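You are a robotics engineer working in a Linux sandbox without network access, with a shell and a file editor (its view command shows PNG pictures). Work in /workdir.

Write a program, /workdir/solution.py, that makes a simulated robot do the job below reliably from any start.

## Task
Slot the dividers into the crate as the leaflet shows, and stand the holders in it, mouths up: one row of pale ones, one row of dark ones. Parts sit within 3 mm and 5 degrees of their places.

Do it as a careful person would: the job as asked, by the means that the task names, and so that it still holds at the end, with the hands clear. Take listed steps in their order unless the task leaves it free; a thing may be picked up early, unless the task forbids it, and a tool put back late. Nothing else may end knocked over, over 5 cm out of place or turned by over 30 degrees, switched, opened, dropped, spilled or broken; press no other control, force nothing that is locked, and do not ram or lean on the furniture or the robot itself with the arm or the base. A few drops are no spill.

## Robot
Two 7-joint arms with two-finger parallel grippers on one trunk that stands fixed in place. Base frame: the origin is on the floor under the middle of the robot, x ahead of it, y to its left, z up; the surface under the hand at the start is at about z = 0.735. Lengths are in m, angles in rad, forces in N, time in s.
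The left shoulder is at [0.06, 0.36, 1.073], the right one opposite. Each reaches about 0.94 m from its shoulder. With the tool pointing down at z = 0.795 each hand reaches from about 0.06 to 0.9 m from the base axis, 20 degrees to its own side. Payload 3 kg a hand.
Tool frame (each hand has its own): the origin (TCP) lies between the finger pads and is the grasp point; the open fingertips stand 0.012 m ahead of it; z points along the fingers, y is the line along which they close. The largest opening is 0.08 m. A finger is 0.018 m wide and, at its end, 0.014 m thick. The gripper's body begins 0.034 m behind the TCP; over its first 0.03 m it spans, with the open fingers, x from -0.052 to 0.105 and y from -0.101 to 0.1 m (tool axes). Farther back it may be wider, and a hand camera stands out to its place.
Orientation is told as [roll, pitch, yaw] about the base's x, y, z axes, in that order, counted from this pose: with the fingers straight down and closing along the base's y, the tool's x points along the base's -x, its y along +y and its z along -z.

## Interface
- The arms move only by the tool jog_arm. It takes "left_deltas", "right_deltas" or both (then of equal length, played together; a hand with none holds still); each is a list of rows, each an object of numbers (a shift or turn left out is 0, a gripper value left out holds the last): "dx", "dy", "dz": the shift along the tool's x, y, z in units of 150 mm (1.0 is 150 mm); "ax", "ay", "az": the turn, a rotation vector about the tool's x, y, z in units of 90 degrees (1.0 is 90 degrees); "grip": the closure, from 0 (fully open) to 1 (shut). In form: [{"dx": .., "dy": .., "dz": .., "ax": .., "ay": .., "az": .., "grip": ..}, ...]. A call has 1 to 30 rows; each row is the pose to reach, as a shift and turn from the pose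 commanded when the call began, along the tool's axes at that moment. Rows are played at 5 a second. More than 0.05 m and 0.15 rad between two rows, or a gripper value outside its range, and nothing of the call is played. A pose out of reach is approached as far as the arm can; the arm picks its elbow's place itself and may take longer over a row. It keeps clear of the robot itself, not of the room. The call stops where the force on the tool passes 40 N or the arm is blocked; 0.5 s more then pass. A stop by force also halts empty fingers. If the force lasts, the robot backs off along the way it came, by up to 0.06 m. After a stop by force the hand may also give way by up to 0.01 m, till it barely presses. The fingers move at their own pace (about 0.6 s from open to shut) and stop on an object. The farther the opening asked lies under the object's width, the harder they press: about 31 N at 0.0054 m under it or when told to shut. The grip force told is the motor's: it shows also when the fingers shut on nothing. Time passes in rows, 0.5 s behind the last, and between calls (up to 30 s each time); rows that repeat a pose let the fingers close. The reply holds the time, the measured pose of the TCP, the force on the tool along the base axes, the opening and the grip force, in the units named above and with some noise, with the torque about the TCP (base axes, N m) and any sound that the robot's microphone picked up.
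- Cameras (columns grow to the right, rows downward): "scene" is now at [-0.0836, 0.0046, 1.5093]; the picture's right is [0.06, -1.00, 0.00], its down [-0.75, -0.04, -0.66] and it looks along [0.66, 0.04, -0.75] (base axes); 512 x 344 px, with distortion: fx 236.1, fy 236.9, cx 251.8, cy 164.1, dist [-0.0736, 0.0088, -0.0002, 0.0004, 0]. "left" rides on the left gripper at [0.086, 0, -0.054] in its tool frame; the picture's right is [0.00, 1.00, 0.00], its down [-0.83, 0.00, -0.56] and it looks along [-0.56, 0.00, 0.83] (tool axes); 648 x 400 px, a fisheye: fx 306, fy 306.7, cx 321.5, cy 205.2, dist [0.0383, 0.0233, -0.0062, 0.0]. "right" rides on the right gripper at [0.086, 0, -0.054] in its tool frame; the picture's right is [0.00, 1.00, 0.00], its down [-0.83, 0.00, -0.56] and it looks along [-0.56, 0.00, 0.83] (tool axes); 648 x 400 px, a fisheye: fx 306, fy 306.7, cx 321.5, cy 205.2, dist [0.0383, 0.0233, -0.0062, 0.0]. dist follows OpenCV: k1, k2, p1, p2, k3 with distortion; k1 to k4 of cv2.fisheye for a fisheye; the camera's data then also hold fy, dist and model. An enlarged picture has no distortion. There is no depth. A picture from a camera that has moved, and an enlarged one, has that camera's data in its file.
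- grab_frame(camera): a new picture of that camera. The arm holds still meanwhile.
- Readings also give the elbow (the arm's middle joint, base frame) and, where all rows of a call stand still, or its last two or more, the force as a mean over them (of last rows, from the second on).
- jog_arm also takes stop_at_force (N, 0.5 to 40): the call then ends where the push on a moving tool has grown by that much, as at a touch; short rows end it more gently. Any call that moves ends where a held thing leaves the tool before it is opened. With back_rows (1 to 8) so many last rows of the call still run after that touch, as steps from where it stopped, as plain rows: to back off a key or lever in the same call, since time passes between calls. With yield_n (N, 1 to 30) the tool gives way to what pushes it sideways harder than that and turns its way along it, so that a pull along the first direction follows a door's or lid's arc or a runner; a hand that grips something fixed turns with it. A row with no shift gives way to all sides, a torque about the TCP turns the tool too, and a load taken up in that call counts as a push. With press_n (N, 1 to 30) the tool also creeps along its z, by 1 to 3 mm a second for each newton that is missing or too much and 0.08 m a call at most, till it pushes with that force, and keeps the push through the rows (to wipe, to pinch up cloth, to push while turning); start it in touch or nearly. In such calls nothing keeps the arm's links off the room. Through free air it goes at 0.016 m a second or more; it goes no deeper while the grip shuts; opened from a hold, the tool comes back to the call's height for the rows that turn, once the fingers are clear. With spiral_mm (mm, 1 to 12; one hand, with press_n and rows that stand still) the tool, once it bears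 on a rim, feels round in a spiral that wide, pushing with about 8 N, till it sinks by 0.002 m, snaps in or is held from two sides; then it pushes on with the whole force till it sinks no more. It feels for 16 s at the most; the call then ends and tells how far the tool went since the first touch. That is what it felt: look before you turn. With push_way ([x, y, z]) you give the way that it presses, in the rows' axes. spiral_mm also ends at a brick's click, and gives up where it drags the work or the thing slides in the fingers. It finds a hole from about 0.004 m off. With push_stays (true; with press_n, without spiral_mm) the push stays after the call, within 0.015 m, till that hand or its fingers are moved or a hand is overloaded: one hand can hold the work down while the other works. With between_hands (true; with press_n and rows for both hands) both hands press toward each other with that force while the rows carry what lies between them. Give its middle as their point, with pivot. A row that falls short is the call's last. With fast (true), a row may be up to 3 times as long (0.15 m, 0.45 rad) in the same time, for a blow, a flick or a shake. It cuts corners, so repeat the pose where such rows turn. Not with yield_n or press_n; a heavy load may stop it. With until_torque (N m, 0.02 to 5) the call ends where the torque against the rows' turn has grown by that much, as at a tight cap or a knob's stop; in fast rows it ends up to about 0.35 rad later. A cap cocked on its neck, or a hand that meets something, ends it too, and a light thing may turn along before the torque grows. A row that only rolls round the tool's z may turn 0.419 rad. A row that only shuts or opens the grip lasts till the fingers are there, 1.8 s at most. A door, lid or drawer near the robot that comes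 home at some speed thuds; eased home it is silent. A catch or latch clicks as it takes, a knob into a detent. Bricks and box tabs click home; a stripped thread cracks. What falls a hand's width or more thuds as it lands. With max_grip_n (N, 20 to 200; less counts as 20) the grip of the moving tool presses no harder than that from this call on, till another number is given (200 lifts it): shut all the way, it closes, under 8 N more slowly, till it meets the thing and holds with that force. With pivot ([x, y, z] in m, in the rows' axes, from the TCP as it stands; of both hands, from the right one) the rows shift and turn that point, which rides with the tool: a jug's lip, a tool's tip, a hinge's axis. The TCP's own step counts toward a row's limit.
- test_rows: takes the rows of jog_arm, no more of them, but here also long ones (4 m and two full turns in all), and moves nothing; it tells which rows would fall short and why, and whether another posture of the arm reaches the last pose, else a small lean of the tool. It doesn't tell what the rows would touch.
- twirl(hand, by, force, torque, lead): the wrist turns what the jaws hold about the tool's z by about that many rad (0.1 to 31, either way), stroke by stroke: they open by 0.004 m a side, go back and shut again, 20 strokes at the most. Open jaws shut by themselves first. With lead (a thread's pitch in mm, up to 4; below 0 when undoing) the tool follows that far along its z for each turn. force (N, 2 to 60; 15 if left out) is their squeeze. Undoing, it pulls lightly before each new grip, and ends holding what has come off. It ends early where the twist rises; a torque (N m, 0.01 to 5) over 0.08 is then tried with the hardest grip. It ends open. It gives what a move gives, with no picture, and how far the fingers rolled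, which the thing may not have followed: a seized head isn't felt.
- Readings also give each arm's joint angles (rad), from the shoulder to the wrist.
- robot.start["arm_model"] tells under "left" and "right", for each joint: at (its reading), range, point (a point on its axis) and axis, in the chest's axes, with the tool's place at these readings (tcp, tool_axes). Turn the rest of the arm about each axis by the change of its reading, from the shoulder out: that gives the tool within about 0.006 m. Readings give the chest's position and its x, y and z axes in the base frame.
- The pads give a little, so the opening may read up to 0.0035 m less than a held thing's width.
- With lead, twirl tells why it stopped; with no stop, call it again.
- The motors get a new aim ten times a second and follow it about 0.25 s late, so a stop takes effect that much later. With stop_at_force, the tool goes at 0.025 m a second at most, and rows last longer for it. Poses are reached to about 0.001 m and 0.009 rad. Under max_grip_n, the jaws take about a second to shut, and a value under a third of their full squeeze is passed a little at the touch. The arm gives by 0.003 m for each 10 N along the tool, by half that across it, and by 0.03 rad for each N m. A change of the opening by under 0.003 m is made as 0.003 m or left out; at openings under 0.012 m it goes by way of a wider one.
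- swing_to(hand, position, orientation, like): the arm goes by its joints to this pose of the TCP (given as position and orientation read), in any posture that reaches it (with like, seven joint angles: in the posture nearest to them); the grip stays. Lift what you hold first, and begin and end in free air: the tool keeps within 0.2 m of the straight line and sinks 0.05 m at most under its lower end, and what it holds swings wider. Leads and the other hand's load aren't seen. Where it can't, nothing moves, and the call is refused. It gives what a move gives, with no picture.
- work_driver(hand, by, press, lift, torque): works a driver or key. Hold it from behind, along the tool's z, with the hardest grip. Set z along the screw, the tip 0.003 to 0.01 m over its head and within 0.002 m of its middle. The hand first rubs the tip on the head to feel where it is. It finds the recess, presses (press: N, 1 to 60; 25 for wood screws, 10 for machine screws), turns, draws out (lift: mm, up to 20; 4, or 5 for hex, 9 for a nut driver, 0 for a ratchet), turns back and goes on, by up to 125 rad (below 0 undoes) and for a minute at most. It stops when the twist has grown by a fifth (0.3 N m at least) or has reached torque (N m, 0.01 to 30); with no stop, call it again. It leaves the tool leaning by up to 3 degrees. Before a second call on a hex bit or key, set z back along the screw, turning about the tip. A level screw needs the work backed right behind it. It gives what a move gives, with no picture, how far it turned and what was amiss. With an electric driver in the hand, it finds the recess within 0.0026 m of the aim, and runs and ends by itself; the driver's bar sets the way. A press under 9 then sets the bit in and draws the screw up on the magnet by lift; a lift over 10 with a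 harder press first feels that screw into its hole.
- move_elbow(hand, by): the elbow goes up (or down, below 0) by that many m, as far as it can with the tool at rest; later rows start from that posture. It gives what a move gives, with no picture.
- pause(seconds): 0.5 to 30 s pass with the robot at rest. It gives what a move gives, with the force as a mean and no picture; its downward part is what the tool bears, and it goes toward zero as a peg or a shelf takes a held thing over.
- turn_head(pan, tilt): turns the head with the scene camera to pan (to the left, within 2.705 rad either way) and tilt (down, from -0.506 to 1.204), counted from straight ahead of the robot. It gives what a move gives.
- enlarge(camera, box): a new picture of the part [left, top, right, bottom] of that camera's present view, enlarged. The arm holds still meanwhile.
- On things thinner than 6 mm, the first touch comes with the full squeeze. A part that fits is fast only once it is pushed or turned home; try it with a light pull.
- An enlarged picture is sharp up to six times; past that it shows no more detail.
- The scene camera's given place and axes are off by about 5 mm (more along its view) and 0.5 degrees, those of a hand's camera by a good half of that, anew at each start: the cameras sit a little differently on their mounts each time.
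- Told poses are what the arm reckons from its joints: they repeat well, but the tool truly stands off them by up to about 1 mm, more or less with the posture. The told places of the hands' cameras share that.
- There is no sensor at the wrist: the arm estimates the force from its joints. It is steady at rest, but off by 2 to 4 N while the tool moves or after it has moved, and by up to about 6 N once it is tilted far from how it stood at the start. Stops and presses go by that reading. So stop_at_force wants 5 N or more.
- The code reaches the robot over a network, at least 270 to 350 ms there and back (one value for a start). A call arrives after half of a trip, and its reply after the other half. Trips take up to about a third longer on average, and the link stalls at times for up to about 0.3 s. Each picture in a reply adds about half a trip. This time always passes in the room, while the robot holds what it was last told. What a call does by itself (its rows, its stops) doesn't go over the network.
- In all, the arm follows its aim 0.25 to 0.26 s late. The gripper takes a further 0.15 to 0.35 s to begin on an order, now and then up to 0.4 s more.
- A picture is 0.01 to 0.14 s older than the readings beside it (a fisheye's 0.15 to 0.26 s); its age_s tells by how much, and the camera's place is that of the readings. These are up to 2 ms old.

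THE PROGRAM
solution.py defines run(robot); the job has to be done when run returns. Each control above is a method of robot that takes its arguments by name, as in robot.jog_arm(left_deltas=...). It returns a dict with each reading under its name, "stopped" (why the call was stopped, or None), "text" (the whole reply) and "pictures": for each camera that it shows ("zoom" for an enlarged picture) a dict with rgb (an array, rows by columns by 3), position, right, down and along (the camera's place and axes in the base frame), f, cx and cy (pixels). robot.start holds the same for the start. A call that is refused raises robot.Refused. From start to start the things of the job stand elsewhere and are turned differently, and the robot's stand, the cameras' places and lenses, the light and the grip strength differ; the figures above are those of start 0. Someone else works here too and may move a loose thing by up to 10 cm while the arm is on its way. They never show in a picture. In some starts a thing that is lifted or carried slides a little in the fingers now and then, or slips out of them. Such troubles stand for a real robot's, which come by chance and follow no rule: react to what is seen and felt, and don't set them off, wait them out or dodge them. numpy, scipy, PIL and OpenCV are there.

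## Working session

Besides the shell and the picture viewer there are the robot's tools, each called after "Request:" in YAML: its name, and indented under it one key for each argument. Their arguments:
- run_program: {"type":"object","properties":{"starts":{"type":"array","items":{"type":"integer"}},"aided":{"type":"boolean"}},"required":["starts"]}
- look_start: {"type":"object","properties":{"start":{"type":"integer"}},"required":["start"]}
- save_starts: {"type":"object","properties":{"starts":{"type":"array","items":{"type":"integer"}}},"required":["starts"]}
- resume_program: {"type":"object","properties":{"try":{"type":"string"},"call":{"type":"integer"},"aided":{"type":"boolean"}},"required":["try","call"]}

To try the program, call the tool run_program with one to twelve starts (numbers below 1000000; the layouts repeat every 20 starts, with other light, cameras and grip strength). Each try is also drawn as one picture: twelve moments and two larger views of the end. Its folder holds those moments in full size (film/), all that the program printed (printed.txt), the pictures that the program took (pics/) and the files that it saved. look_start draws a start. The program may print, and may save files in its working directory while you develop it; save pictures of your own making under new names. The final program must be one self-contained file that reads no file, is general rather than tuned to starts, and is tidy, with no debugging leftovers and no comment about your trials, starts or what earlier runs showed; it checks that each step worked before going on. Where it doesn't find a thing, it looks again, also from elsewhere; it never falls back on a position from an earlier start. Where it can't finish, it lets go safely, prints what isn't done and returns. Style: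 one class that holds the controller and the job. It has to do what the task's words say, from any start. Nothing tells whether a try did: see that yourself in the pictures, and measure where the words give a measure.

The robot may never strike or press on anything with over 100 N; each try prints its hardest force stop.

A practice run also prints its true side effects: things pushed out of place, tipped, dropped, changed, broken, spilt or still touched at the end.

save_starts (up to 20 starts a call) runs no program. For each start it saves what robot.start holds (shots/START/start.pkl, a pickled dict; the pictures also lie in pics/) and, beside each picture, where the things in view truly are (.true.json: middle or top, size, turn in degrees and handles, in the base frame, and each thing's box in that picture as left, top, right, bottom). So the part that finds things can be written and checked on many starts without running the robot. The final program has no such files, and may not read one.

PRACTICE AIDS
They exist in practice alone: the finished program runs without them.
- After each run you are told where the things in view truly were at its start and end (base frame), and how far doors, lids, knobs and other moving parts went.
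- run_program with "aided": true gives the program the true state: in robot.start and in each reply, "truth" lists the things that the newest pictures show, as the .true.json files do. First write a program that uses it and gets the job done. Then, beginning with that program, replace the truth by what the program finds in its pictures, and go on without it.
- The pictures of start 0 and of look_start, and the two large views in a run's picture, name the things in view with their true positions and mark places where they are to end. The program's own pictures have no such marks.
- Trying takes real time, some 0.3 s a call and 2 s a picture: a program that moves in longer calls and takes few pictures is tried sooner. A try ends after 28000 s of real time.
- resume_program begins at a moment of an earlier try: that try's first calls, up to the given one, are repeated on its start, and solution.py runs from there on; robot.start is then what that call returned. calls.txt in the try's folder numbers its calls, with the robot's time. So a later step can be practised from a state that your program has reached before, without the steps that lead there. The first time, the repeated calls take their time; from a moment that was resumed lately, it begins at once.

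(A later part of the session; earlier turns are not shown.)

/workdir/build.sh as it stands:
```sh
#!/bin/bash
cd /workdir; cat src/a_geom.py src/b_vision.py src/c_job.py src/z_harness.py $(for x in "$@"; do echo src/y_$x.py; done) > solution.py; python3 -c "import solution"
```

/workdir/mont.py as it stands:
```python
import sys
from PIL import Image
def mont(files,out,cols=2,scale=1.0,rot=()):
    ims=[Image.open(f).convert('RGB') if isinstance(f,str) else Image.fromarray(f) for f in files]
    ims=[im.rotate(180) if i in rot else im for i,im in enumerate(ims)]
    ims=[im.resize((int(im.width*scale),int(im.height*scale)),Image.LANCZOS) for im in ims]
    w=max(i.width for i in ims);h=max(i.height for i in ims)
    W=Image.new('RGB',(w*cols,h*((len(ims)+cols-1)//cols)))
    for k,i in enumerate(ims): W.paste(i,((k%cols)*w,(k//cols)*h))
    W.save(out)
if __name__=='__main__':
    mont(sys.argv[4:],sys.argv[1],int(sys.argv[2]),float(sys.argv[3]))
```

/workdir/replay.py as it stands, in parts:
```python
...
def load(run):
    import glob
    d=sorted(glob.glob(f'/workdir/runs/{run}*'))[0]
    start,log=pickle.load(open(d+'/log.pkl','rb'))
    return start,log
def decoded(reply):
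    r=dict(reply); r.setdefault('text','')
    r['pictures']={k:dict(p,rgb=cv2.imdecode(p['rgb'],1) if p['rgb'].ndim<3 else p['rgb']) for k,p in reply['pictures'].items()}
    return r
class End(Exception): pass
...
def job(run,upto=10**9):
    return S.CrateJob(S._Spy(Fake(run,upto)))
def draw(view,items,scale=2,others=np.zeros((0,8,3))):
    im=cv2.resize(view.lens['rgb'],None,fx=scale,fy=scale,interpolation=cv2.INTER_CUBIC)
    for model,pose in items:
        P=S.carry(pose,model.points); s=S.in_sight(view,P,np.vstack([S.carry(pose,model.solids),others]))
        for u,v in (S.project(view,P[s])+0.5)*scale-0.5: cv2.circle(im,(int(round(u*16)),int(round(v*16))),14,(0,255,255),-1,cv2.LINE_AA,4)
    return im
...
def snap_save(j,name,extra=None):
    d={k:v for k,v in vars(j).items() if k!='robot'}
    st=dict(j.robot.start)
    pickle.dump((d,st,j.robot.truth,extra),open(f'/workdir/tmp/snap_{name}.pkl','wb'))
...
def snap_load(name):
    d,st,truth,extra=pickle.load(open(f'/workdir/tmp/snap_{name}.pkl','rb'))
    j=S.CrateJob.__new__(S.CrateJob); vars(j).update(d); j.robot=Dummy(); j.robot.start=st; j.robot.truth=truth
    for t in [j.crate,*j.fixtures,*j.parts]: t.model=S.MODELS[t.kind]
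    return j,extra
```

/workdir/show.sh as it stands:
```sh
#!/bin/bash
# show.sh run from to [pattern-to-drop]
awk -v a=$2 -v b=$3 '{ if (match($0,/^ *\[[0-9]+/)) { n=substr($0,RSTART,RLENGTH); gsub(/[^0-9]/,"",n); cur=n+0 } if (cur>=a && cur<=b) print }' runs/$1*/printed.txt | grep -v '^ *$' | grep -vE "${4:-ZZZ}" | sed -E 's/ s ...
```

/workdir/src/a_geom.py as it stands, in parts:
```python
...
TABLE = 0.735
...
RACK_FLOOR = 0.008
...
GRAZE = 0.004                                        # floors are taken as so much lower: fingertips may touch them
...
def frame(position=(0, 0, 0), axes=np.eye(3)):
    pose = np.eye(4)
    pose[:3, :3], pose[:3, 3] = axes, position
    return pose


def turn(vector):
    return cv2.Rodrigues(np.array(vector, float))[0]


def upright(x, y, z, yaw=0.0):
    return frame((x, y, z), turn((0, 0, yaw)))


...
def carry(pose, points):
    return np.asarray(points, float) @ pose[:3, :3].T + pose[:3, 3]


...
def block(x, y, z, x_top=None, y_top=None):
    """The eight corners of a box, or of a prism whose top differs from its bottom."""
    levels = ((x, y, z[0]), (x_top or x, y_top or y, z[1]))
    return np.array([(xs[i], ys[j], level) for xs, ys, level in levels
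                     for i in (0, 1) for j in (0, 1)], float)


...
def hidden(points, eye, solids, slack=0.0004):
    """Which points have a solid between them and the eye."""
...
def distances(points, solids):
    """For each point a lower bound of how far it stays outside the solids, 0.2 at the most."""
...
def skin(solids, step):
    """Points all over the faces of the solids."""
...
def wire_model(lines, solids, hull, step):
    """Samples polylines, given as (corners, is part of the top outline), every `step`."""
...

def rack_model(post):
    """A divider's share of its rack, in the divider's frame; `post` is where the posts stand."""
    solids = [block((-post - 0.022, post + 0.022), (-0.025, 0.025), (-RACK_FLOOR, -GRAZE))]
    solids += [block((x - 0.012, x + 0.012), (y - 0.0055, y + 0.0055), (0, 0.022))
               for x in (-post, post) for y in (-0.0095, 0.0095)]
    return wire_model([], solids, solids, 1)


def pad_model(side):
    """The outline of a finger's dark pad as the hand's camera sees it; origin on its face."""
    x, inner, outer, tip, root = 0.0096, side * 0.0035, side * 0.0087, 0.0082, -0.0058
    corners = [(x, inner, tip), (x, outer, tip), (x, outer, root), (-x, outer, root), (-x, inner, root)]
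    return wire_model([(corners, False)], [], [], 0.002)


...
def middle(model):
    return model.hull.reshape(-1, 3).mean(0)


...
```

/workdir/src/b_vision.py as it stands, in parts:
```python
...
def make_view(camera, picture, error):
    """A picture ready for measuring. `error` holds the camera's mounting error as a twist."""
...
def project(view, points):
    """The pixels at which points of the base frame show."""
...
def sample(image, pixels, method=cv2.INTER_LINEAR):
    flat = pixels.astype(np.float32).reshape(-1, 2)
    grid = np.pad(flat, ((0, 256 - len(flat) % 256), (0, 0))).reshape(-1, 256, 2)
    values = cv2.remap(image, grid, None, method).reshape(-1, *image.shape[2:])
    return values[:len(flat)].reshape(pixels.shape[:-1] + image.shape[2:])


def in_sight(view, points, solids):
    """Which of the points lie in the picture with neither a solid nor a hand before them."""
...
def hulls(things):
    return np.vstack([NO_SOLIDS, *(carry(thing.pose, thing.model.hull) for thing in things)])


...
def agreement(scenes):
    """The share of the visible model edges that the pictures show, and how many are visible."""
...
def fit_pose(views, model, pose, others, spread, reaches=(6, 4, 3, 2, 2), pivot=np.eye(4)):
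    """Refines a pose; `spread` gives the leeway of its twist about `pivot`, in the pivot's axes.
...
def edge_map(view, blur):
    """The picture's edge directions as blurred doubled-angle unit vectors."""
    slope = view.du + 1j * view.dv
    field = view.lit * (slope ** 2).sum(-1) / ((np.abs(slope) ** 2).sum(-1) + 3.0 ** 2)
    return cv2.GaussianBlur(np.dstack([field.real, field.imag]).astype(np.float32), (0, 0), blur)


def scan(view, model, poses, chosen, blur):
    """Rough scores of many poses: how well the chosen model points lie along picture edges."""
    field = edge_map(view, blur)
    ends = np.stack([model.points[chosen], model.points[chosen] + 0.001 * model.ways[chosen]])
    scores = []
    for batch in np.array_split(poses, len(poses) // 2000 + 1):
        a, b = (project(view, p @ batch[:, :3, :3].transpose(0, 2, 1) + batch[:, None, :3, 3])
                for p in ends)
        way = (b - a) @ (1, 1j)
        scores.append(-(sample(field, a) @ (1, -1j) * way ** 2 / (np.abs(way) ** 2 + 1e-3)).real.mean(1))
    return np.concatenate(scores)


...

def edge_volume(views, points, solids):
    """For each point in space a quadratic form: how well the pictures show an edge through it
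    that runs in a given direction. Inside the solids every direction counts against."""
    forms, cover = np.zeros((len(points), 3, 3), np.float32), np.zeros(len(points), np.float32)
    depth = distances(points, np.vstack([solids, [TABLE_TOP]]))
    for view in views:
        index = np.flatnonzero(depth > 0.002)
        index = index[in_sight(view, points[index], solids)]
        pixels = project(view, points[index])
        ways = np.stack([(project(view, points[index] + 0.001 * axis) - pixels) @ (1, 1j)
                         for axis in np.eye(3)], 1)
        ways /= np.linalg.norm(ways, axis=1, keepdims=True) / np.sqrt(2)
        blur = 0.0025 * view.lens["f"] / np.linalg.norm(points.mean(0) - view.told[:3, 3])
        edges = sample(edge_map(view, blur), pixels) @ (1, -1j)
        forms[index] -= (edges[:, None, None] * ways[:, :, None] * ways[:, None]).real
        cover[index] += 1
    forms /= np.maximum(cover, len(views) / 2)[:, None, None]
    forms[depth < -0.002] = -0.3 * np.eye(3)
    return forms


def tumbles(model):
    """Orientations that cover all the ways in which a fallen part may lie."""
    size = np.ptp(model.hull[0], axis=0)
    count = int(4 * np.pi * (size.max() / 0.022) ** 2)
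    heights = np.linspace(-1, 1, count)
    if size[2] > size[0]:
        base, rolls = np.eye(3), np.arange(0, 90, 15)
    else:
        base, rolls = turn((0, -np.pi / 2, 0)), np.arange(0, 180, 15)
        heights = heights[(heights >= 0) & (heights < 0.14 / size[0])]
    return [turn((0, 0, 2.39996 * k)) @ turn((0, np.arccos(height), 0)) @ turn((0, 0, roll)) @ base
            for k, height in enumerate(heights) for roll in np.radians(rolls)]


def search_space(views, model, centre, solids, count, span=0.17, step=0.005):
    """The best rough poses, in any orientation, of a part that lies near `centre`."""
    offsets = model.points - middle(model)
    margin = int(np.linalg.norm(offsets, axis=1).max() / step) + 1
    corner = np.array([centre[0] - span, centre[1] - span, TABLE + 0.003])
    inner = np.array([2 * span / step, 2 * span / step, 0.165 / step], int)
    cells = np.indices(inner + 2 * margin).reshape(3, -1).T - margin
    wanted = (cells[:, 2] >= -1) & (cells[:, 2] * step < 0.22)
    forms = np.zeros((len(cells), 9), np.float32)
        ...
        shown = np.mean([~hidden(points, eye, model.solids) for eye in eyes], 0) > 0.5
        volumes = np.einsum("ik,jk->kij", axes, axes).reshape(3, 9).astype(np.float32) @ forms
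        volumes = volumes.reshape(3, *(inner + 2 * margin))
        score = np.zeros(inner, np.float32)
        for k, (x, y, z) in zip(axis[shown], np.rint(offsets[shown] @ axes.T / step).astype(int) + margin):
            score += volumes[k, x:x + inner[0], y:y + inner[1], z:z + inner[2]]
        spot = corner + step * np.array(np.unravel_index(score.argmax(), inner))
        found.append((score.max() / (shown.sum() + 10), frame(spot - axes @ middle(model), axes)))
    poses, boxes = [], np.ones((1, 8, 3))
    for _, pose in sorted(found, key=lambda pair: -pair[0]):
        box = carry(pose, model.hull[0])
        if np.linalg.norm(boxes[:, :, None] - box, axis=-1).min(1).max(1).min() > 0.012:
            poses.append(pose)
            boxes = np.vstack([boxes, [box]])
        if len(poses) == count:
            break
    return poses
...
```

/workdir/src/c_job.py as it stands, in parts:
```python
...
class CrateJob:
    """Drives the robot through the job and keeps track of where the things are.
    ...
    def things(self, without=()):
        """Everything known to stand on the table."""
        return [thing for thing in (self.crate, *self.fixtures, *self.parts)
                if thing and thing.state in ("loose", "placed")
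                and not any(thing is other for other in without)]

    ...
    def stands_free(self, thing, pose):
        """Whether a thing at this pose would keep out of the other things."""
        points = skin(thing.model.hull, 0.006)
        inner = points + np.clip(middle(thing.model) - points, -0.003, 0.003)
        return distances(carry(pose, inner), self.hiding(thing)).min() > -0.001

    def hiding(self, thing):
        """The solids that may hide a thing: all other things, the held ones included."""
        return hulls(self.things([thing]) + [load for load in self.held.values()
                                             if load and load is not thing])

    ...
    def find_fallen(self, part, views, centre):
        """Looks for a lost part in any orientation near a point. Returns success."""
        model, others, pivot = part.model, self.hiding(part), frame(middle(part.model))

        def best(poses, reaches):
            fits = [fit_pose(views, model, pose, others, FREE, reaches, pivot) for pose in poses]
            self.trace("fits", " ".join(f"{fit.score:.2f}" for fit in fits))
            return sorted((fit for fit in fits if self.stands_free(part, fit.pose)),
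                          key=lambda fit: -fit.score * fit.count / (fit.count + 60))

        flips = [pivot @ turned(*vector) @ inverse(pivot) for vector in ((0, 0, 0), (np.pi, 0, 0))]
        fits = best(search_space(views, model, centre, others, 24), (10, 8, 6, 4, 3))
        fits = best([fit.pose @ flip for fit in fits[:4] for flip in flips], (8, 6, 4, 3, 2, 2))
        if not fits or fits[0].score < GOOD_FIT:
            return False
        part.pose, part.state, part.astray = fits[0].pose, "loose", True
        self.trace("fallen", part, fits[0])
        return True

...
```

```bash
cd /workdir; W=200 ./show.sh 014_start39 125 260 "update|  fits|TEXT" | head -60; free -m
```

```text
[125] crate crate(0.480,0.051,0.770 y-88.4 l0.0 err -0.1,-0.3,0.0 -0.4d t0) 0.77 m[-0.0,0.3,0.0,2.6,0.2,-0.0]
[127] load short( err -0.4,-0.9,0.2 -0.5d t0) 0.82 m[0.0,0.0,-1.2,2.2,1.9,0.1]
[130] crate crate(0.480,0.051,0.770 y-88.4 l0.0 err 0.2,-0.3,0.0 -0.4d t0) 0.82 m[-0.2,-0.3,-0.1,1.7,-0.8,-0.6]
[130] check short(0.480,0.051,0.772 y1.6 l0.0 err -1.1,-1.0,-0.0 -0.4d t0) fit[s0.92 n83] m[-0.1,0.2,0.0,0.0,0.0,-1.1]
[132] plan dark(0.645,0.110,0.794 y8.7 l0.0 err -0.2,0.2,0.0 -0.3d t0) left 1.6247 0.00 goal
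[136] descended 0.0009
[137] gripped dark(0.646,0.111,0.794 y8.8 l0.0 err 0.7,0.6,0.0 -0.2d t0) 0.00 0.0050
[139] lost dark(0.588,0.152,0.940 y171.8 l0.3 err -38.9,-76.3,170.8 -26.2d t86) 0.0000
   TRUTH [('stain',[0.627,0.228,0.769],108.0,86)]
[150] crate crate(0.480,0.051,0.770 y-88.4 l0.0 err -0.1,-0.0,0.0 -0.4d t0) 0.84 m[-0.8,-0.4,0.0,1.0,0.9,1.0]
[150] standing pale(0.636,0.324,0.794 y3.7 l0.0 err -0.1,0.3,0.0 -0.3d t0)
[160] fits 0.38 0.31 0.35 0.39 0.43 0.42 0.40 0.43 0.33 0.36 0.25 0.32 0.46 0.41 0.35 0.31 0.37 0.39 0.42 0.37 0.32 0.36 0.43 0.29
[160] fits 0.43 0.29 0.45 0.44 0.43 0.45 0.39 0.27
[171] fits 0.36 0.36 0.28 0.28 0.42 0.39 0.26 0.37 0.28 0.22 0.22 0.32 0.33 0.31 0.31 0.23 0.33 0.31 0.25 0.28 0.30 0.27 0.23 0.21
[171] fits 0.29 0.23 0.25 0.31
[182] fits 0.49 0.47 0.45 0.32 0.36 0.33 0.39 0.26 0.46 0.42 0.49 0.42 0.30 0.38 0.28 0.29 0.50 0.33 0.31 0.29 0.38 0.32 0.34 0.41
[182] fits 0.50 0.27 0.38 0.40 0.39 0.26 0.31 0.25
[193] fits 0.32 0.35 0.31 0.34 0.32 0.28 0.31 0.36 0.35 0.33 0.28 0.38 0.31 0.31 0.37 0.31 0.35 0.34 0.33 0.31 0.30 0.30 0.30 0.34
[193] fits 0.38 0.33 0.37 0.32 0.36 0.32 0.35 0.33
[204] fits 0.42 0.32 0.36 0.30 0.29 0.31 0.36 0.34 0.22 0.37 0.19 0.39 0.27 0.27 0.35 0.28 0.25 0.35 0.26 0.28 0.36 0.34 0.25 0.26
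[204] fits 0.42 0.28 0.37 0.21 0.36 0.26 0.36 0.24
[215] fits 0.76 0.72 0.26 0.26 0.25 0.23 0.27 0.25 0.32 0.26 0.24 0.24 0.30 0.21 0.27 0.74 0.24 0.24 0.26 0.26 0.28 0.23 0.26 0.19
[215] fits 
[227] fits 0.38 0.39 0.42 0.28 0.39 0.30 0.30 0.42 0.27 0.40 0.34 0.36 0.26 0.34 0.44 0.43 0.28 0.31 0.32 0.42 0.30 0.45 0.29 0.38
[227] fits 0.28 0.31 0.25 0.30
[239] fits 0.20 0.28 0.18 0.17 0.23 0.25 0.28 0.15 0.27 0.21 0.25 0.25 0.30 0.18 0.16 0.21 0.13 0.22 0.25 0.22 0.16 0.21 0.24 0.13
[239] fits 0.32 0.16 0.28 0.21 0.28 0.22 0.25 0.24
[251] fits 0.72 0.74 0.27 0.21 0.25 0.29 0.72 0.24 0.31 0.24 0.34 0.34 0.20 0.22 0.35 0.34 0.30 0.17 0.73 0.20 0.26 0.36 0.27 0.22
[251] fits 0.36 0.28 0.30 0.27 0.26 0.17 0.27 0.27
Not done. Still to be put into the crate: {'long': 0,'short': 1,'pale': 4,'dark': 4}
real 2623 cpu 412 calls 251
               total        used        free      shared  buff/cache   available
Mem:            3984         380        2544          13        1298        3604
Swap:              0           0           0
```

View /workdir/runs/014_start39/film.png

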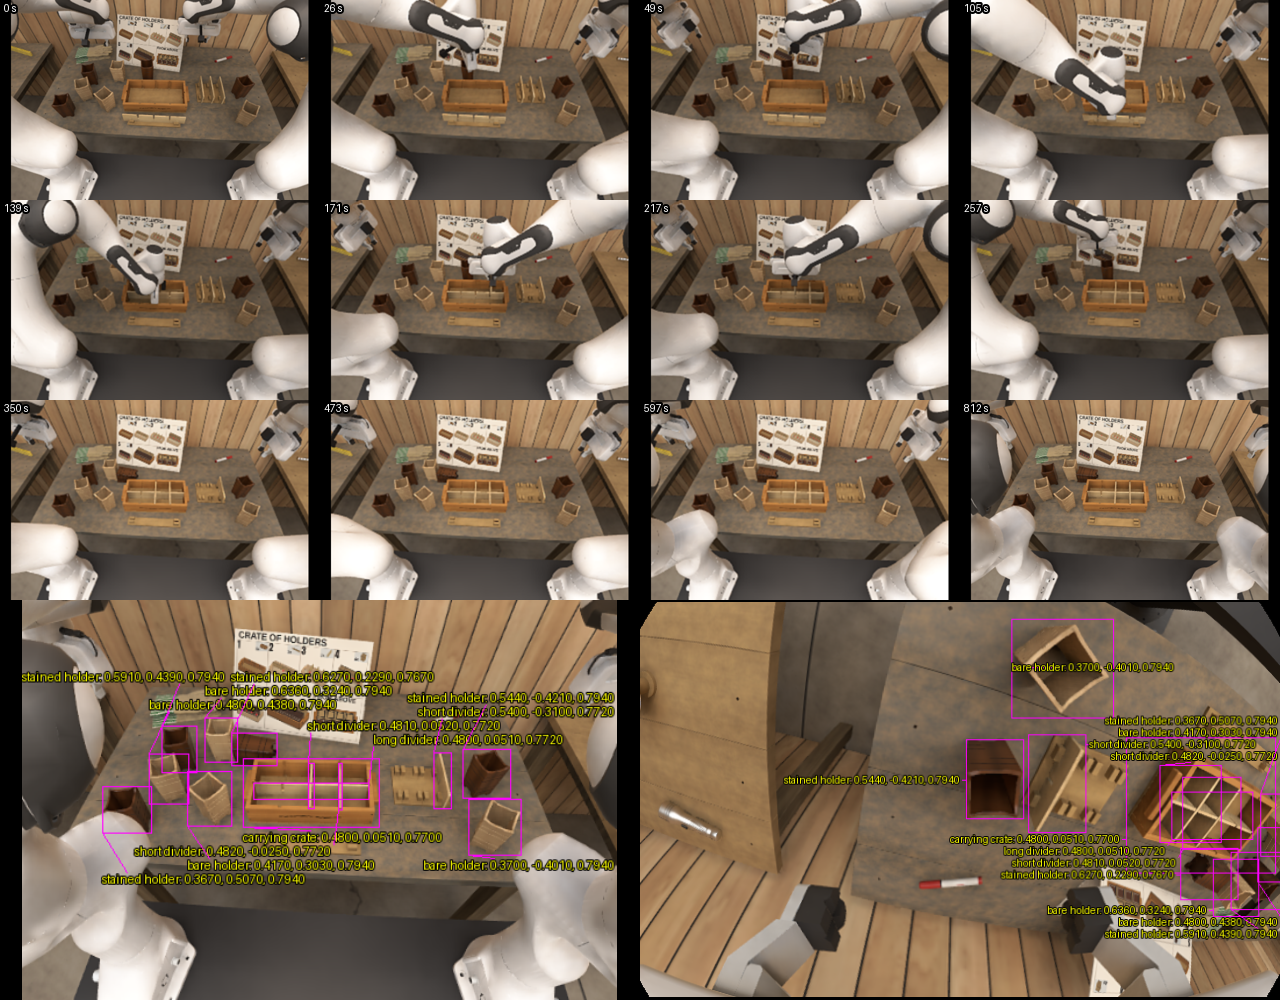

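```bash
cd /workdir; cat > t20.py <<'E'
from replay import *
import io,contextlib,resource,time
run=sys.argv[1]
def ff(self,part,views,centre):
    snap_save(self,run+'_lost',(views,centre)); raise End('snap')
S.CrateJob.find_fallen=ff
for name in ('place_head','standing','calibrate','measure_load','update_crate'):
    def wrap(f,name=name):
        def g(*a,**k):
            r0=resource.getrusage(0).ru_maxrss; t=time.time(); r=f(*a,**k); r1=resource.getrusage(0).ru_maxrss
            if r1>r0+5000: print(name,r0//1024,r1//1024,round(time.time()-t,1),file=sys.stderr)
            return r
        return g
    setattr(S.CrateJob,name,wrap(getattr(S.CrateJob,name)))
j=job(run)
print('base',resource.getrusage(0).ru_maxrss//1024)
try:
    with contextlib.redirect_stdout(io.StringIO()): j.run()
except End as e: print(run,'end',e)
E
python3 t20.py 014_start39
```

```text
base 132
014_start39 end snapstanding 208 219 0.6
standing 219 244 1.0
standing 271 311 1.2
place_head 331 588 1.8
```

```bash
cd /workdir; sed -i 's|np.array_split(poses, len(poses) // 2000 + 1)|np.array_split(poses, len(poses) // 200 + 1)|' src/b_vision.py; ./build.sh; cat > t21.py <<'E'
from replay import *
j,(views,centre)=snap_load('014_start39_lost')
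p=[p for p in j.parts if p.state=='lost'][0]
print(centre,[t for t in j.robot.truth if t['tilt']])
t=[t for t in j.robot.truth if t['tilt']][0]
others=j.hiding(p); m=p.model; pivot=S.frame(S.middle(m))
best=[]
for yaw in np.radians(np.arange(0,360,10)):
    R=S.turn((0,0,yaw))@S.turn((0,np.pi/2-S.TAPER,0))
    pose=S.frame(np.array(t['centre'])-R@S.middle(m),R)
    f=S.fit_pose(views,m,pose,others,S.FREE,(10,8,6,4,3),pivot); best.append((f.score,np.degrees(yaw),f))
best.sort(key=lambda b:-b[0]); print([(round(a,2),round(b),round(f.count)) for a,b,f in best[:5]])
f=best[0][2]; print(S.carry(f.pose,S.middle(m)),f.pose[:3,2],j.stands_free(p,f.pose),[S.agreement([(v,m,f.pose,others)]) for v in views])
ps=S.search_space(views,m,centre,others,24)
for q in ps: print((S.carry(q,S.middle(m))).round(3),q[:3,2].round(2))
mont([draw(v,[(m,f.pose)],1.5 if v.camera!='scene' else 1,others) for v in views],'tmp/a.png',2,0.9)
E
python3 t21.py
```

```text
[0.5881 0.1517] [{'name': 'stained holder', 'centre': [0.627, 0.229, 0.767], 'size': [0.07, 0.07, 0.118], 'yaw': 87.0, 'tilt': 87, 'foot_top_z': [0.729, 0.805]}]
[(np.float64(0.65), 90, 743), (np.float64(0.65), 80, 743), (np.float64(0.65), 70, 741), (np.float64(0.65), 100, 743), (np.float64(0.36), 250, 773)]
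[0.6269 0.2306 0.7664] [0.0592 0.9965 0.0588] True [(np.float64(0.5967536425160229), np.float64(183.60823306735801)), (np.float64(0.5308282754809069), np.float64(211.30730521442447)), (np.float64(0.6506660175724952), np.float64(178.86004601388765)), (np.float64(0.7752742197009612), np.float64(169.19211212498885))]
[0.453 0.117 0.783] [ 0.02 -1.    0.01]
[0.453 0.127 0.793] [ 0.1  -0.98 -0.18]
[0.453 0.122 0.788] [-0.06  0.99 -0.09]
[0.453 0.127 0.793] [-0.11 -0.99 -0.11]
[ 0.738 -0.003  0.803] [ 0.15  0.99 -0.01]
[0.743 0.012 0.803] [-0.32 -0.95 -0.04]
[0.438 0.117 0.818] [ 0.02 -1.    0.01]
[0.738 0.002 0.803] [-0.11 -0.99 -0.11]
[0.453 0.127 0.798] [-0.03 -0.95 -0.3 ]
[0.743 0.007 0.803] [-0.19 -0.98  0.08]
[0.453 0.122 0.793] [ 0.07  0.98 -0.2 ]
[0.463 0.117 0.788] [ 0.02 -1.    0.01]
[0.738 0.007 0.803] [-0.39 -0.91  0.15]
[ 0.738 -0.003  0.783] [-0.11 -0.99 -0.11]
[0.453 0.117 0.783] [-0.11 -0.99 -0.11]
[0.753 0.152 0.808] [-0.15 -0.9  -0.42]
[0.718 0.002 0.818] [ 0.28  0.95 -0.13]
[0.453 0.137 0.793] [-0.14  0.95 -0.28]
[0.538 0.142 0.768] [-0.06  0.99 -0.09]
[0.448 0.117 0.788] [ 0.02 -1.    0.01]
[0.453 0.012 0.788] [-0.71  0.    0.71]
[0.438 0.107 0.808] [ 0.02 -1.    0.01]
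[0.733 0.002 0.793] [ 0.39  0.88 -0.25]
[0.453 0.137 0.763] [-0.06  0.99 -0.09]
```

View /workdir/tmp/a.png

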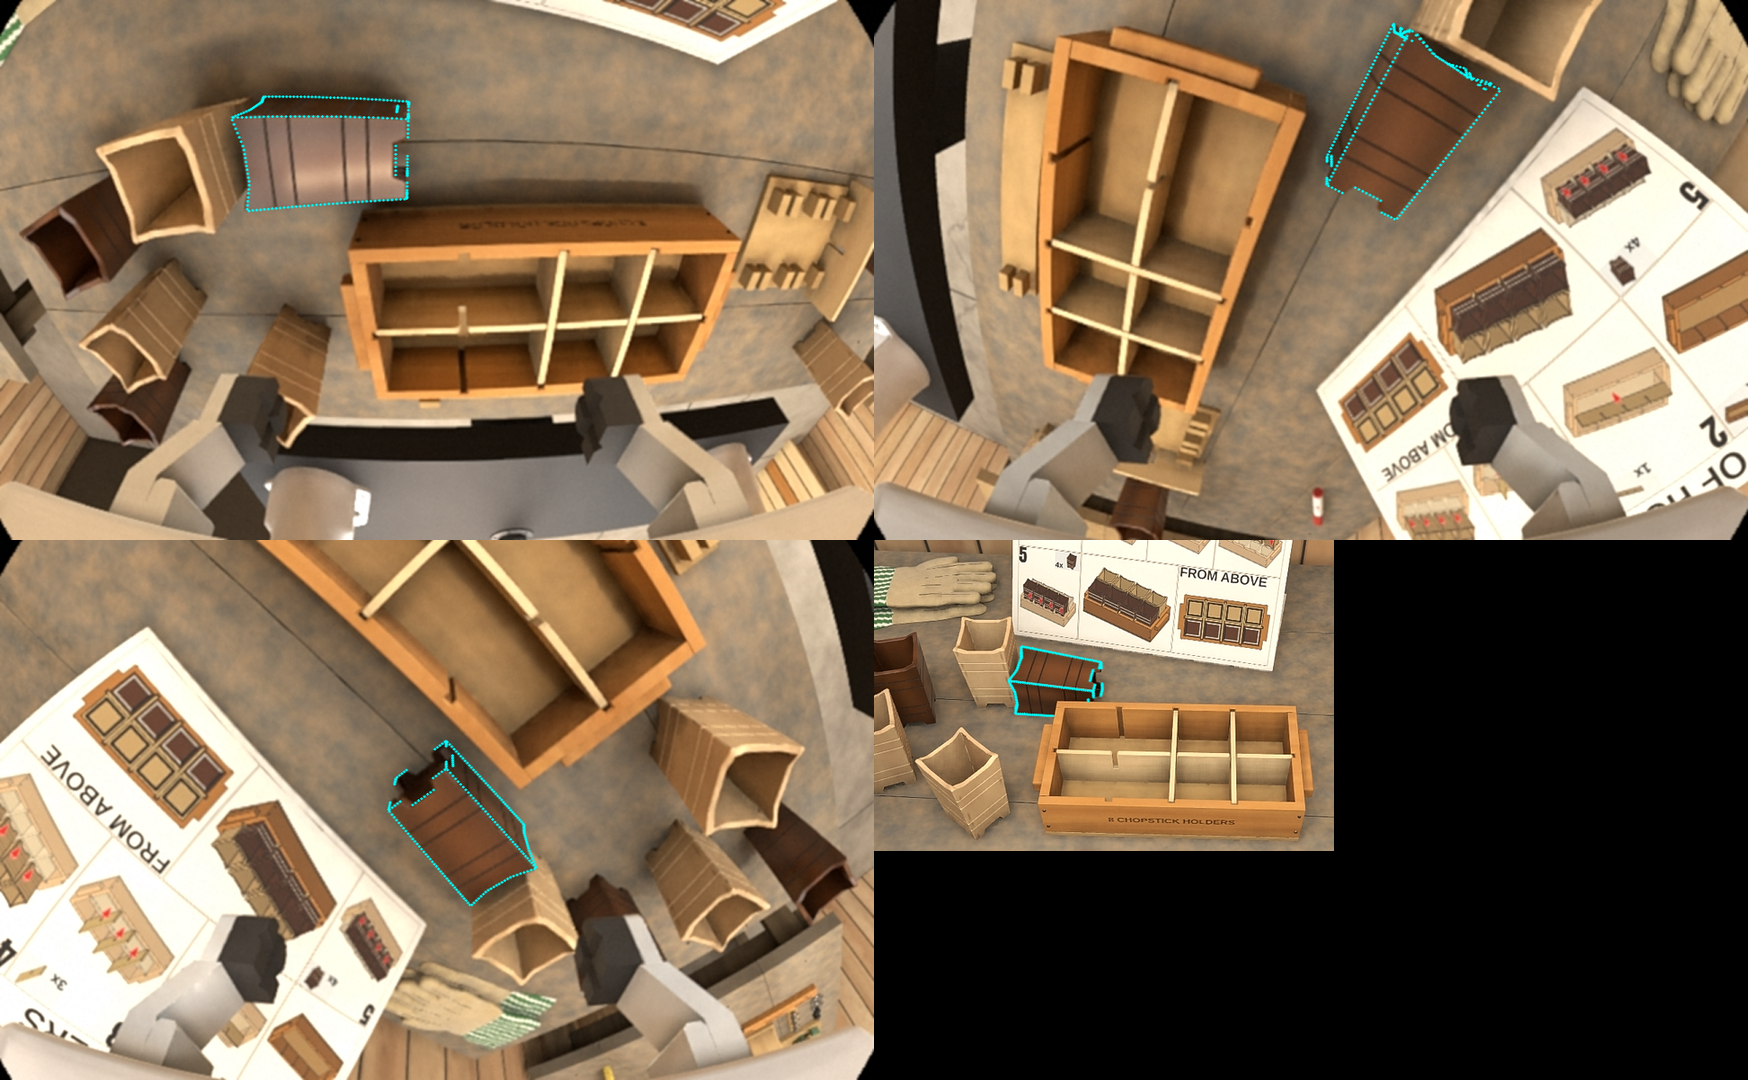

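```bash
cd /workdir; python3 - <<'E'
p='src/b_vision.py'; s=open(p).read()
a=s.index("def edge_volume("); b=s.index("def tumbles(")
s=s[:a]+'''def unexplained(view, things):
    """The view without the edges of these things and without the leaflet's print."""
    lit, solids = view.lit.copy(), hulls(things)
    for thing in things:
        points = carry(thing.pose, skin(thing.model.hull, 0.005) if thing.kind == "leaflet" else thing.model.points)
        points = points[in_sight(view, points, np.vstack([carry(thing.pose, thing.model.solids),
                                                          hulls(t for t in things if t is not thing)]))]
        sizes = view.lens["f"] * (0.005 if thing.kind == "leaflet" else 0.0025)
        sizes = sizes / np.linalg.norm(points - view.told[:3, 3], axis=1)
        for (u, v), size in zip(np.rint(project(view, points)), np.ceil(sizes)):
            cv2.circle(lit, (int(u), int(v)), int(size), 0, -1)
    return Record(**{**vars(view), "lit": lit})


def edge_volume(views, points, solids):
    """For each point in space a quadratic form: how well the pictures show an edge through it
    that runs in a given direction."""
    forms, cover = np.zeros((len(points), 3, 3), np.float32), np.zeros(len(points), np.float32)
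    for view in views:
        index = np.flatnonzero(in_sight(view, points, solids))
        pixels = project(view, points[index])
        ways = np.stack([(project(view, points[index] + 0.001 * axis) - pixels) @ (1, 1j)
                         for axis in np.eye(3)], 1)
        ways /= np.linalg.norm(ways, axis=1, keepdims=True) / np.sqrt(2)
        blur = 0.0025 * view.lens["f"] / np.linalg.norm(points.mean(0) - view.told[:3, 3])
        edges = sample(edge_map(view, blur), pixels) @ (1, -1j)
        forms[index] -= (edges[:, None, None] * ways[:, :, None] * ways[:, None]).real
        cover[index] += 1
    return forms.reshape(-1, 9) / np.maximum(cover, len(views) / 2)[:, None]


'''+s[b:]
s=s.replace("    lit, solids = view.lit.copy(), hulls(things)\n","    lit = view.lit.copy()\n")
a=s.index("def search_space("); b=s.index("    poses, boxes = [], np.ones((1, 8, 3))")
s=s[:a]+'''def search_space(views, model, centre, things, count, span=0.17, step=0.005):
    """The best rough poses, in any orientation, of a part that rests among things near `centre`."""
    offsets, solids = model.points - middle(model), hulls(things)
    margin = int(np.linalg.norm(offsets, axis=1).max() / step) + 1
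    corner = np.array([centre[0] - span, centre[1] - span, TABLE + 0.003])
    inner = np.array([2 * span / step, 2 * span / step, 0.165 / step], int)
    forms = np.zeros((9, *(inner + 2 * margin)), np.float32)
    room = np.full(inner + 2 * margin, 100, np.int8)           # mm to the nearest thing
    grid = corner[:2] + step * (np.indices(room.shape[:2]).reshape(2, -1).T - margin)
    views = [unexplained(view, things) for view in views]
    for k in range(room.shape[2]):
        layer = np.c_[grid, np.full(len(grid), corner[2] + step * (k - margin))]
        depth = np.minimum(distances(layer, solids), layer[:, 2] - TABLE)
        room[:, :, k] = np.clip(1000 * depth, -100, 100).reshape(room.shape[:2])
        if -step < layer[0, 2] - TABLE < 0.22:
            forms[..., k] = edge_volume(views, layer, solids).T.reshape(forms.shape[:3])
    shell = skin(model.hull, 0.016) - middle(model)
    core = np.unique(shell - np.clip(shell, -0.009, 0.009), axis=0)
    depth = 1000 * min(0.009, np.ptp(shell, axis=0).min() / 2)
    spaced = np.diff(np.cumsum(model.spans) // 0.009, prepend=0) > 0
    points, offsets, axis = model.points[spaced], offsets[spaced], np.abs(model.ways[spaced]).argmax(1)

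    def windows(points, axes):
        return [tuple(slice(a, a + n) for a, n in zip(cell, inner))
                for cell in np.rint(points @ axes.T / step).astype(int) + margin]

    found = []
    for axes in tumbles(model):
        eyes = [(view.told[:3, 3] - (*centre[:2], TABLE)) @ axes + middle(model) for view in views[:3]]
        shown = np.mean([~hidden(points, eye, model.solids) for eye in eyes], 0) > 0.5
        volumes = np.tensordot(np.einsum("ik,jk->kij", axes, axes).reshape(3, 9).astype(np.float32), forms, 1)
        score, gap = np.zeros(inner, np.float32), np.full(inner, 100, np.int8)
        for k, window in zip(axis[shown], windows(offsets[shown], axes)):
            score += volumes[k][window]
        for window in windows(core, axes):
            np.minimum(gap, room[window], out=gap)
        score[np.abs(gap - depth) > 9] = -np.inf
        spot = corner + step * np.array(np.unravel_index(score.argmax(), inner))
        found.append((score.max() / (shown.sum() + 10), frame(spot - axes @ middle(model), axes)))
'''+s[b:]
open(p,'w').write(s)
p='src/c_job.py'; s=open(p).read()
s=s.replace("search_space(views, model, centre, others, 24)","search_space(views, model, centre, self.things(), 24)")
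open(p,'w').write(s)
E
./build.sh; cat > t22.py <<'E'
from replay import *
import time,resource
for name in sys.argv[1:]:
    j,(views,centre)=snap_load(name)
    p=[p for p in j.parts if p.state=='lost'][0]
    t=time.time()
    o=S.search_space
    def ss(*a,**k):
        r=o(*a,**k); print('search',round(time.time()-t)); return r
    S.search_space=ss
    print(name,p.kind,j.find_fallen(p,views,centre),round(time.time()-t),resource.getrusage(0).ru_maxrss//1024)
    S.search_space=o
E
python3 t22.py 014_start39_lost 012_start8_lost
```

```text
Traceback (most recent call last):
  File "/workdir/t22.py", line 11, in <module>
    print(name,p.kind,j.find_fallen(p,views,centre),round(time.time()-t),resource.getrusage(0).ru_maxrss//1024)
                      ~~~~~~~~~~~~~^^^^^^^^^^^^^^^^
  File "/workdir/solution.py", line 1141, in find_fallen
    fits = best(search_space(views, model, centre, self.things(), 24), (10, 8, 6, 4, 3))
                ~~~~~~~~~~~~^^^^^^^^^^^^^^^^^^^^^^^^^^^^^^^^^^^^^^^^^
  File "/workdir/t22.py", line 9, in ss
    r=o(*a,**k); print('search',round(time.time()-t)); return r
  File "/workdir/solution.py", line 598, in search_space
    views = [unexplained(view, things) for view in views]
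             ~~~~~~~~~~~^^^^^^^^^^^^^^
  File "/workdir/solution.py", line 548, in unexplained
    points = carry(thing.pose, skin(thing.model.hull, 0.005) if thing.kind == "leaflet" else thing.model.points)
  File "/workdir/solution.py", line 65, in carry
    return np.asarray(points, float) @ pose[:3, :3].T + pose[:3, 3]
           ~~~~~~~~~~~~~~~~~~~~~~~~~~^~~~~~~~~~~~~~~~
ValueError: matmul: Input operand 1 has a mismatch in its core dimension 0, with gufunc signature (n?,k),(k,m?)->(n?,m?) (size 3 is different from 0)
```

```bash
cd /workdir; cat > t23.py <<'E'
from replay import *
j,(views,centre)=snap_load('014_start39_lost')
# all hand pictures late in run 014_start30 that show the racks
import io,contextlib
def box_lines(x,y,z):
    b=S.block(x,y,z); E=[(0,1),(2,3),(4,5),(6,7),(0,2),(1,3),(4,6),(5,7),(0,4),(1,5),(2,6),(3,7)]
    return [([b[a],b[c]],False) for a,c in E],b
def rack(post,px,py0,py1,ph,bx,by,ys):
    L=[];B=[]
    for y in ys:
        for sx in(-1,1):
            for sy in (-1,1):
                l,b=box_lines((sx*post-px,sx*post+px),sorted((y+sy*py0,y+sy*py1)),(0,ph)); L+=l;B.append(b)
    l,b=box_lines((-bx,bx),(-by,by),(-0.008,0)); L+=l;B.append(b)
    return L,B
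def model(L,B,ref=None):
    m=S.wire_model(L,B,B,0.003) if ref is None else None
    return m
st,log=load('014_start39')
allv=[]
j2=job('014_start39')
for k,l in enumerate(log):
    if l[0]=='grab_frame' and k>150:
        cam=l[1]['camera']; v=S.make_view(cam,decoded(l[2])['pictures'][cam],j.errors[cam]); allv.append(v)
from scipy.optimize import minimize
for name,pose,p0,ys in (('short',S.upright(0.54,-0.255,0.743,0),[0.045,0.012,0.004,0.015,0.018,0.067,0.08],(-0.055,0,0.055)),('long',S.upright(0.335,0.05,0.743,np.pi/2),[0.11,0.012,0.004,0.015,0.018,0.132,0.025],(0,))):
    vs=sorted(allv,key=lambda v:np.linalg.norm(v.told[:3,3]-pose[:3,3]))[:4]
    others=S.hulls([t for t in j.things() if 'rack' not in t.kind])
    def sc(p):
        L,B=rack(*p[:7],ys); m=S.wire_model(L,B,B,0.003); return m
    def f(p): return -S.agreement([(v,sc(p),pose@S.upright(p[7],p[8],0),others) for v in vs])[0]
    p=np.r_[p0,0,0]
    for rnd in range(2):
        for i in range(9):
            c=[p+np.eye(9)[i]*d for d in (np.arange(-6,7,1)*0.001 if rnd==0 else np.arange(-2,3)*0.0005)]
            p=min(c,key=f)
    print(name,p*1000,f(p))
    ims=[draw(v,[(sc(p),pose@S.upright(p[7],p[8],0))],3,others) for v in vs[:2]]
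    out=[]
    for v,im in zip(vs,ims):
        u,w=(S.project(v,pose[:3,3])*3).astype(int); u=np.clip(u,400,1544); w=np.clip(w,300,900); out.append(im[w-300:w+300,u-400:u+400])
    mont(out,f'tmp/{name}.png',2)
mont(['tmp/short.png','tmp/long.png'],'tmp/a.png',1)
E
python3 t23.py
```

```text
short [45.  11.5  4.  14.5 18.  67.  77.  -1.5 -0.5] -0.6936872185744094
long [110.5  12.    3.5  14.5  16.5 133.   22.    0.    0. ] -0.7458824769377299
```

View /workdir/tmp/a.png

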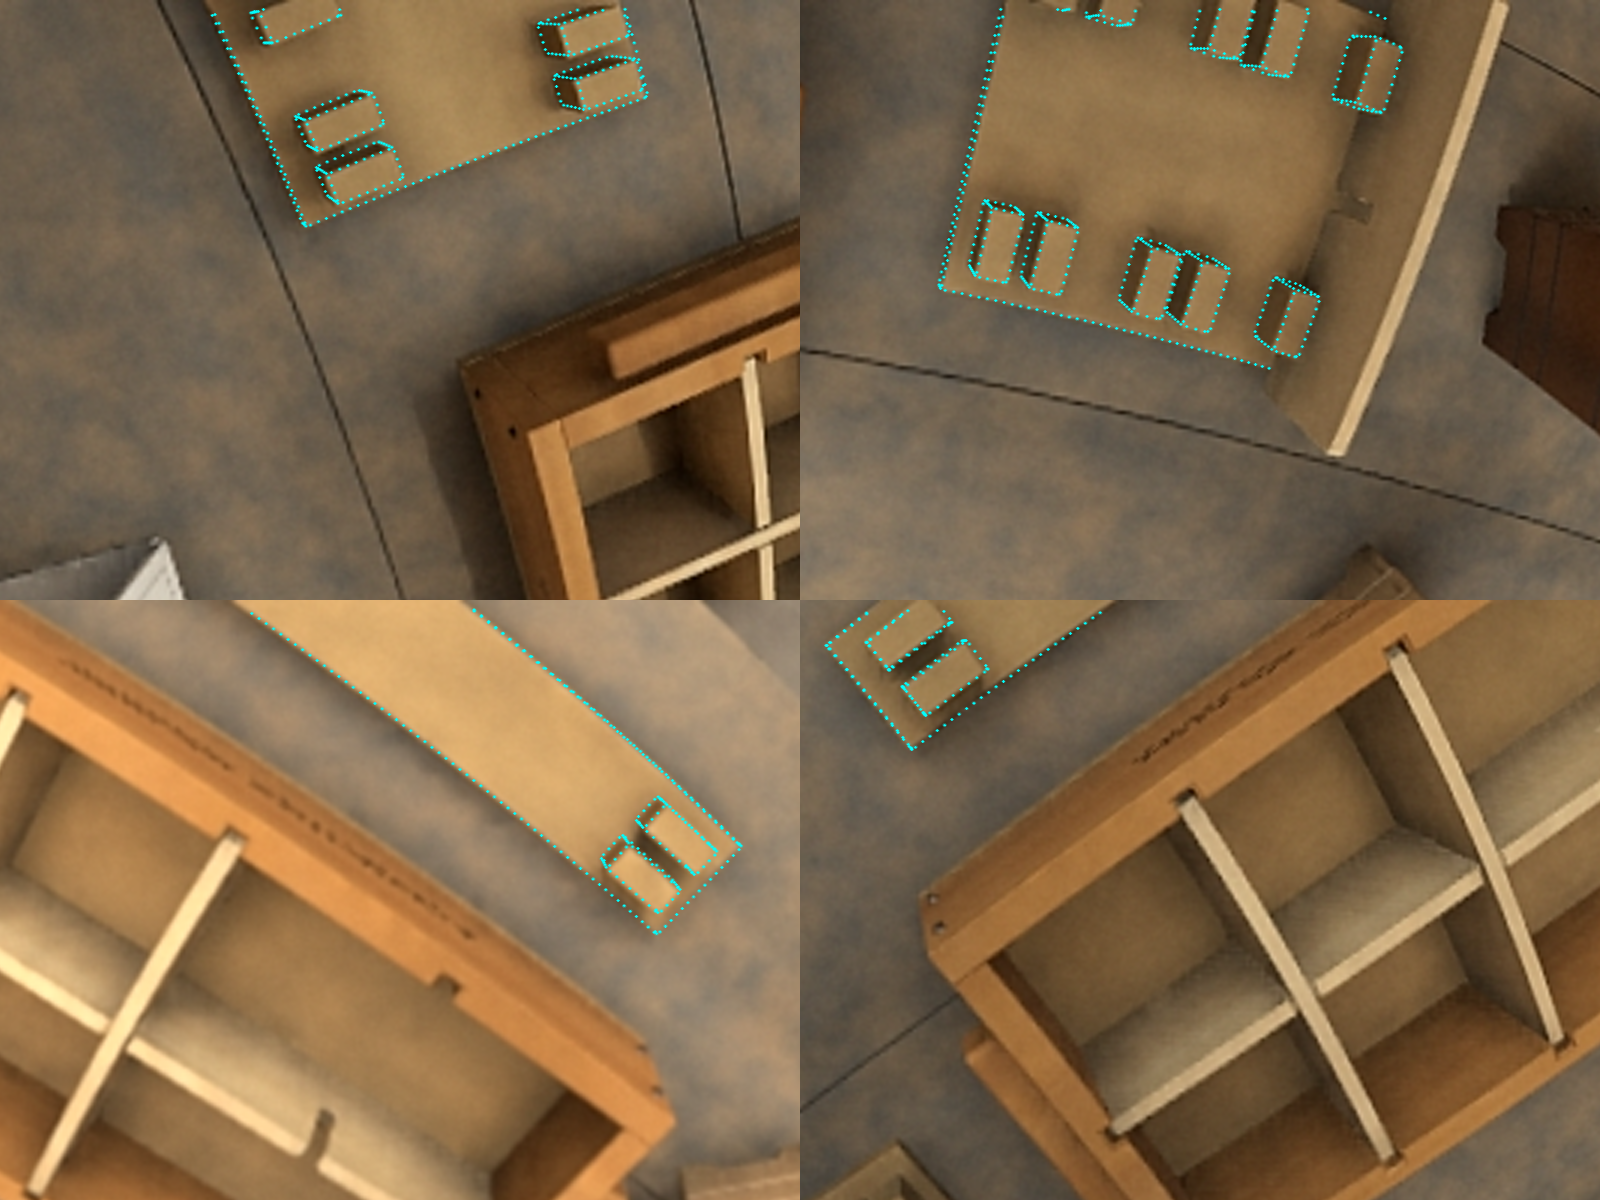

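```bash
cd /workdir; python3 - <<'E'
p='src/a_geom.py'; s=open(p).read()
a=s.index("def rack_model("); b=s.index("def pad_model(")
s=s[:a]+'''def rack_model(post):
    """A divider's share of its rack, in the divider's frame; `post` is where the posts stand."""
    base = block((-post - 0.022, post + 0.022), (-0.0235, 0.0235), (-RACK_FLOOR, -GRAZE))
    posts = [block((x - 0.012, x + 0.012), (y - 0.0053, y + 0.0053), (0, 0.018))
             for x in (-post, post) for y in (-0.0092, 0.0092)]
    lines = [(corners[[4, 5, 7, 6, 4]], True) for corners in posts]
    return wire_model(lines, [base, *posts], [base, *posts], 0.003)


'''+s[b:]
open(p,'w').write(s)
E
./build.sh; python3 t22.py 014_start39_lost 012_start8_lost | cut -c1-220
```

```text
search 29
[0 0s] fits 0.65 0.24 0.28 0.29 0.25 0.38 0.28 0.24 0.26 0.26 0.26 0.28 0.21 0.24 0.25 0.31 0.28 0.24 0.65 0.24 0.65 0.31 0.33 0.22
[0 0s] fits 0.65 0.25 0.65 0.24 0.65 0.25 0.33 0.26
[0 0s] fallen dark(0.627,0.231,0.767 y176.5 l86.6 s0.77 err 0.0,1.8,-0.5 -0.5d t87) fit[s0.65 n743 e[0.1, 0.3, 0.2, 4.8, 3.1, 4.2]]
014_start39_lost dark True 31 165
search 107
[0 0s] fits 0.82 0.82 0.82 0.82 0.82 0.82 0.82 0.62 0.82 0.82 0.82 0.82 0.82 0.63 0.82 0.50 0.82 0.62 0.82 0.82 0.52 0.82 0.63 0.82
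[0 0s] fits 0.82 0.63 0.82 0.63 0.82 0.63 0.82 0.63
[0 0s] fallen long(0.390,0.003,0.742 y-89.5 l98.9 s0.76 err -0.4,0.8,-0.2 0.5d t99) fit[s0.82 n1545 e[0.2, 0.2, 0.1, 5.8, 0.8, 1.8]]
012_start8_lost long True 111 229
```

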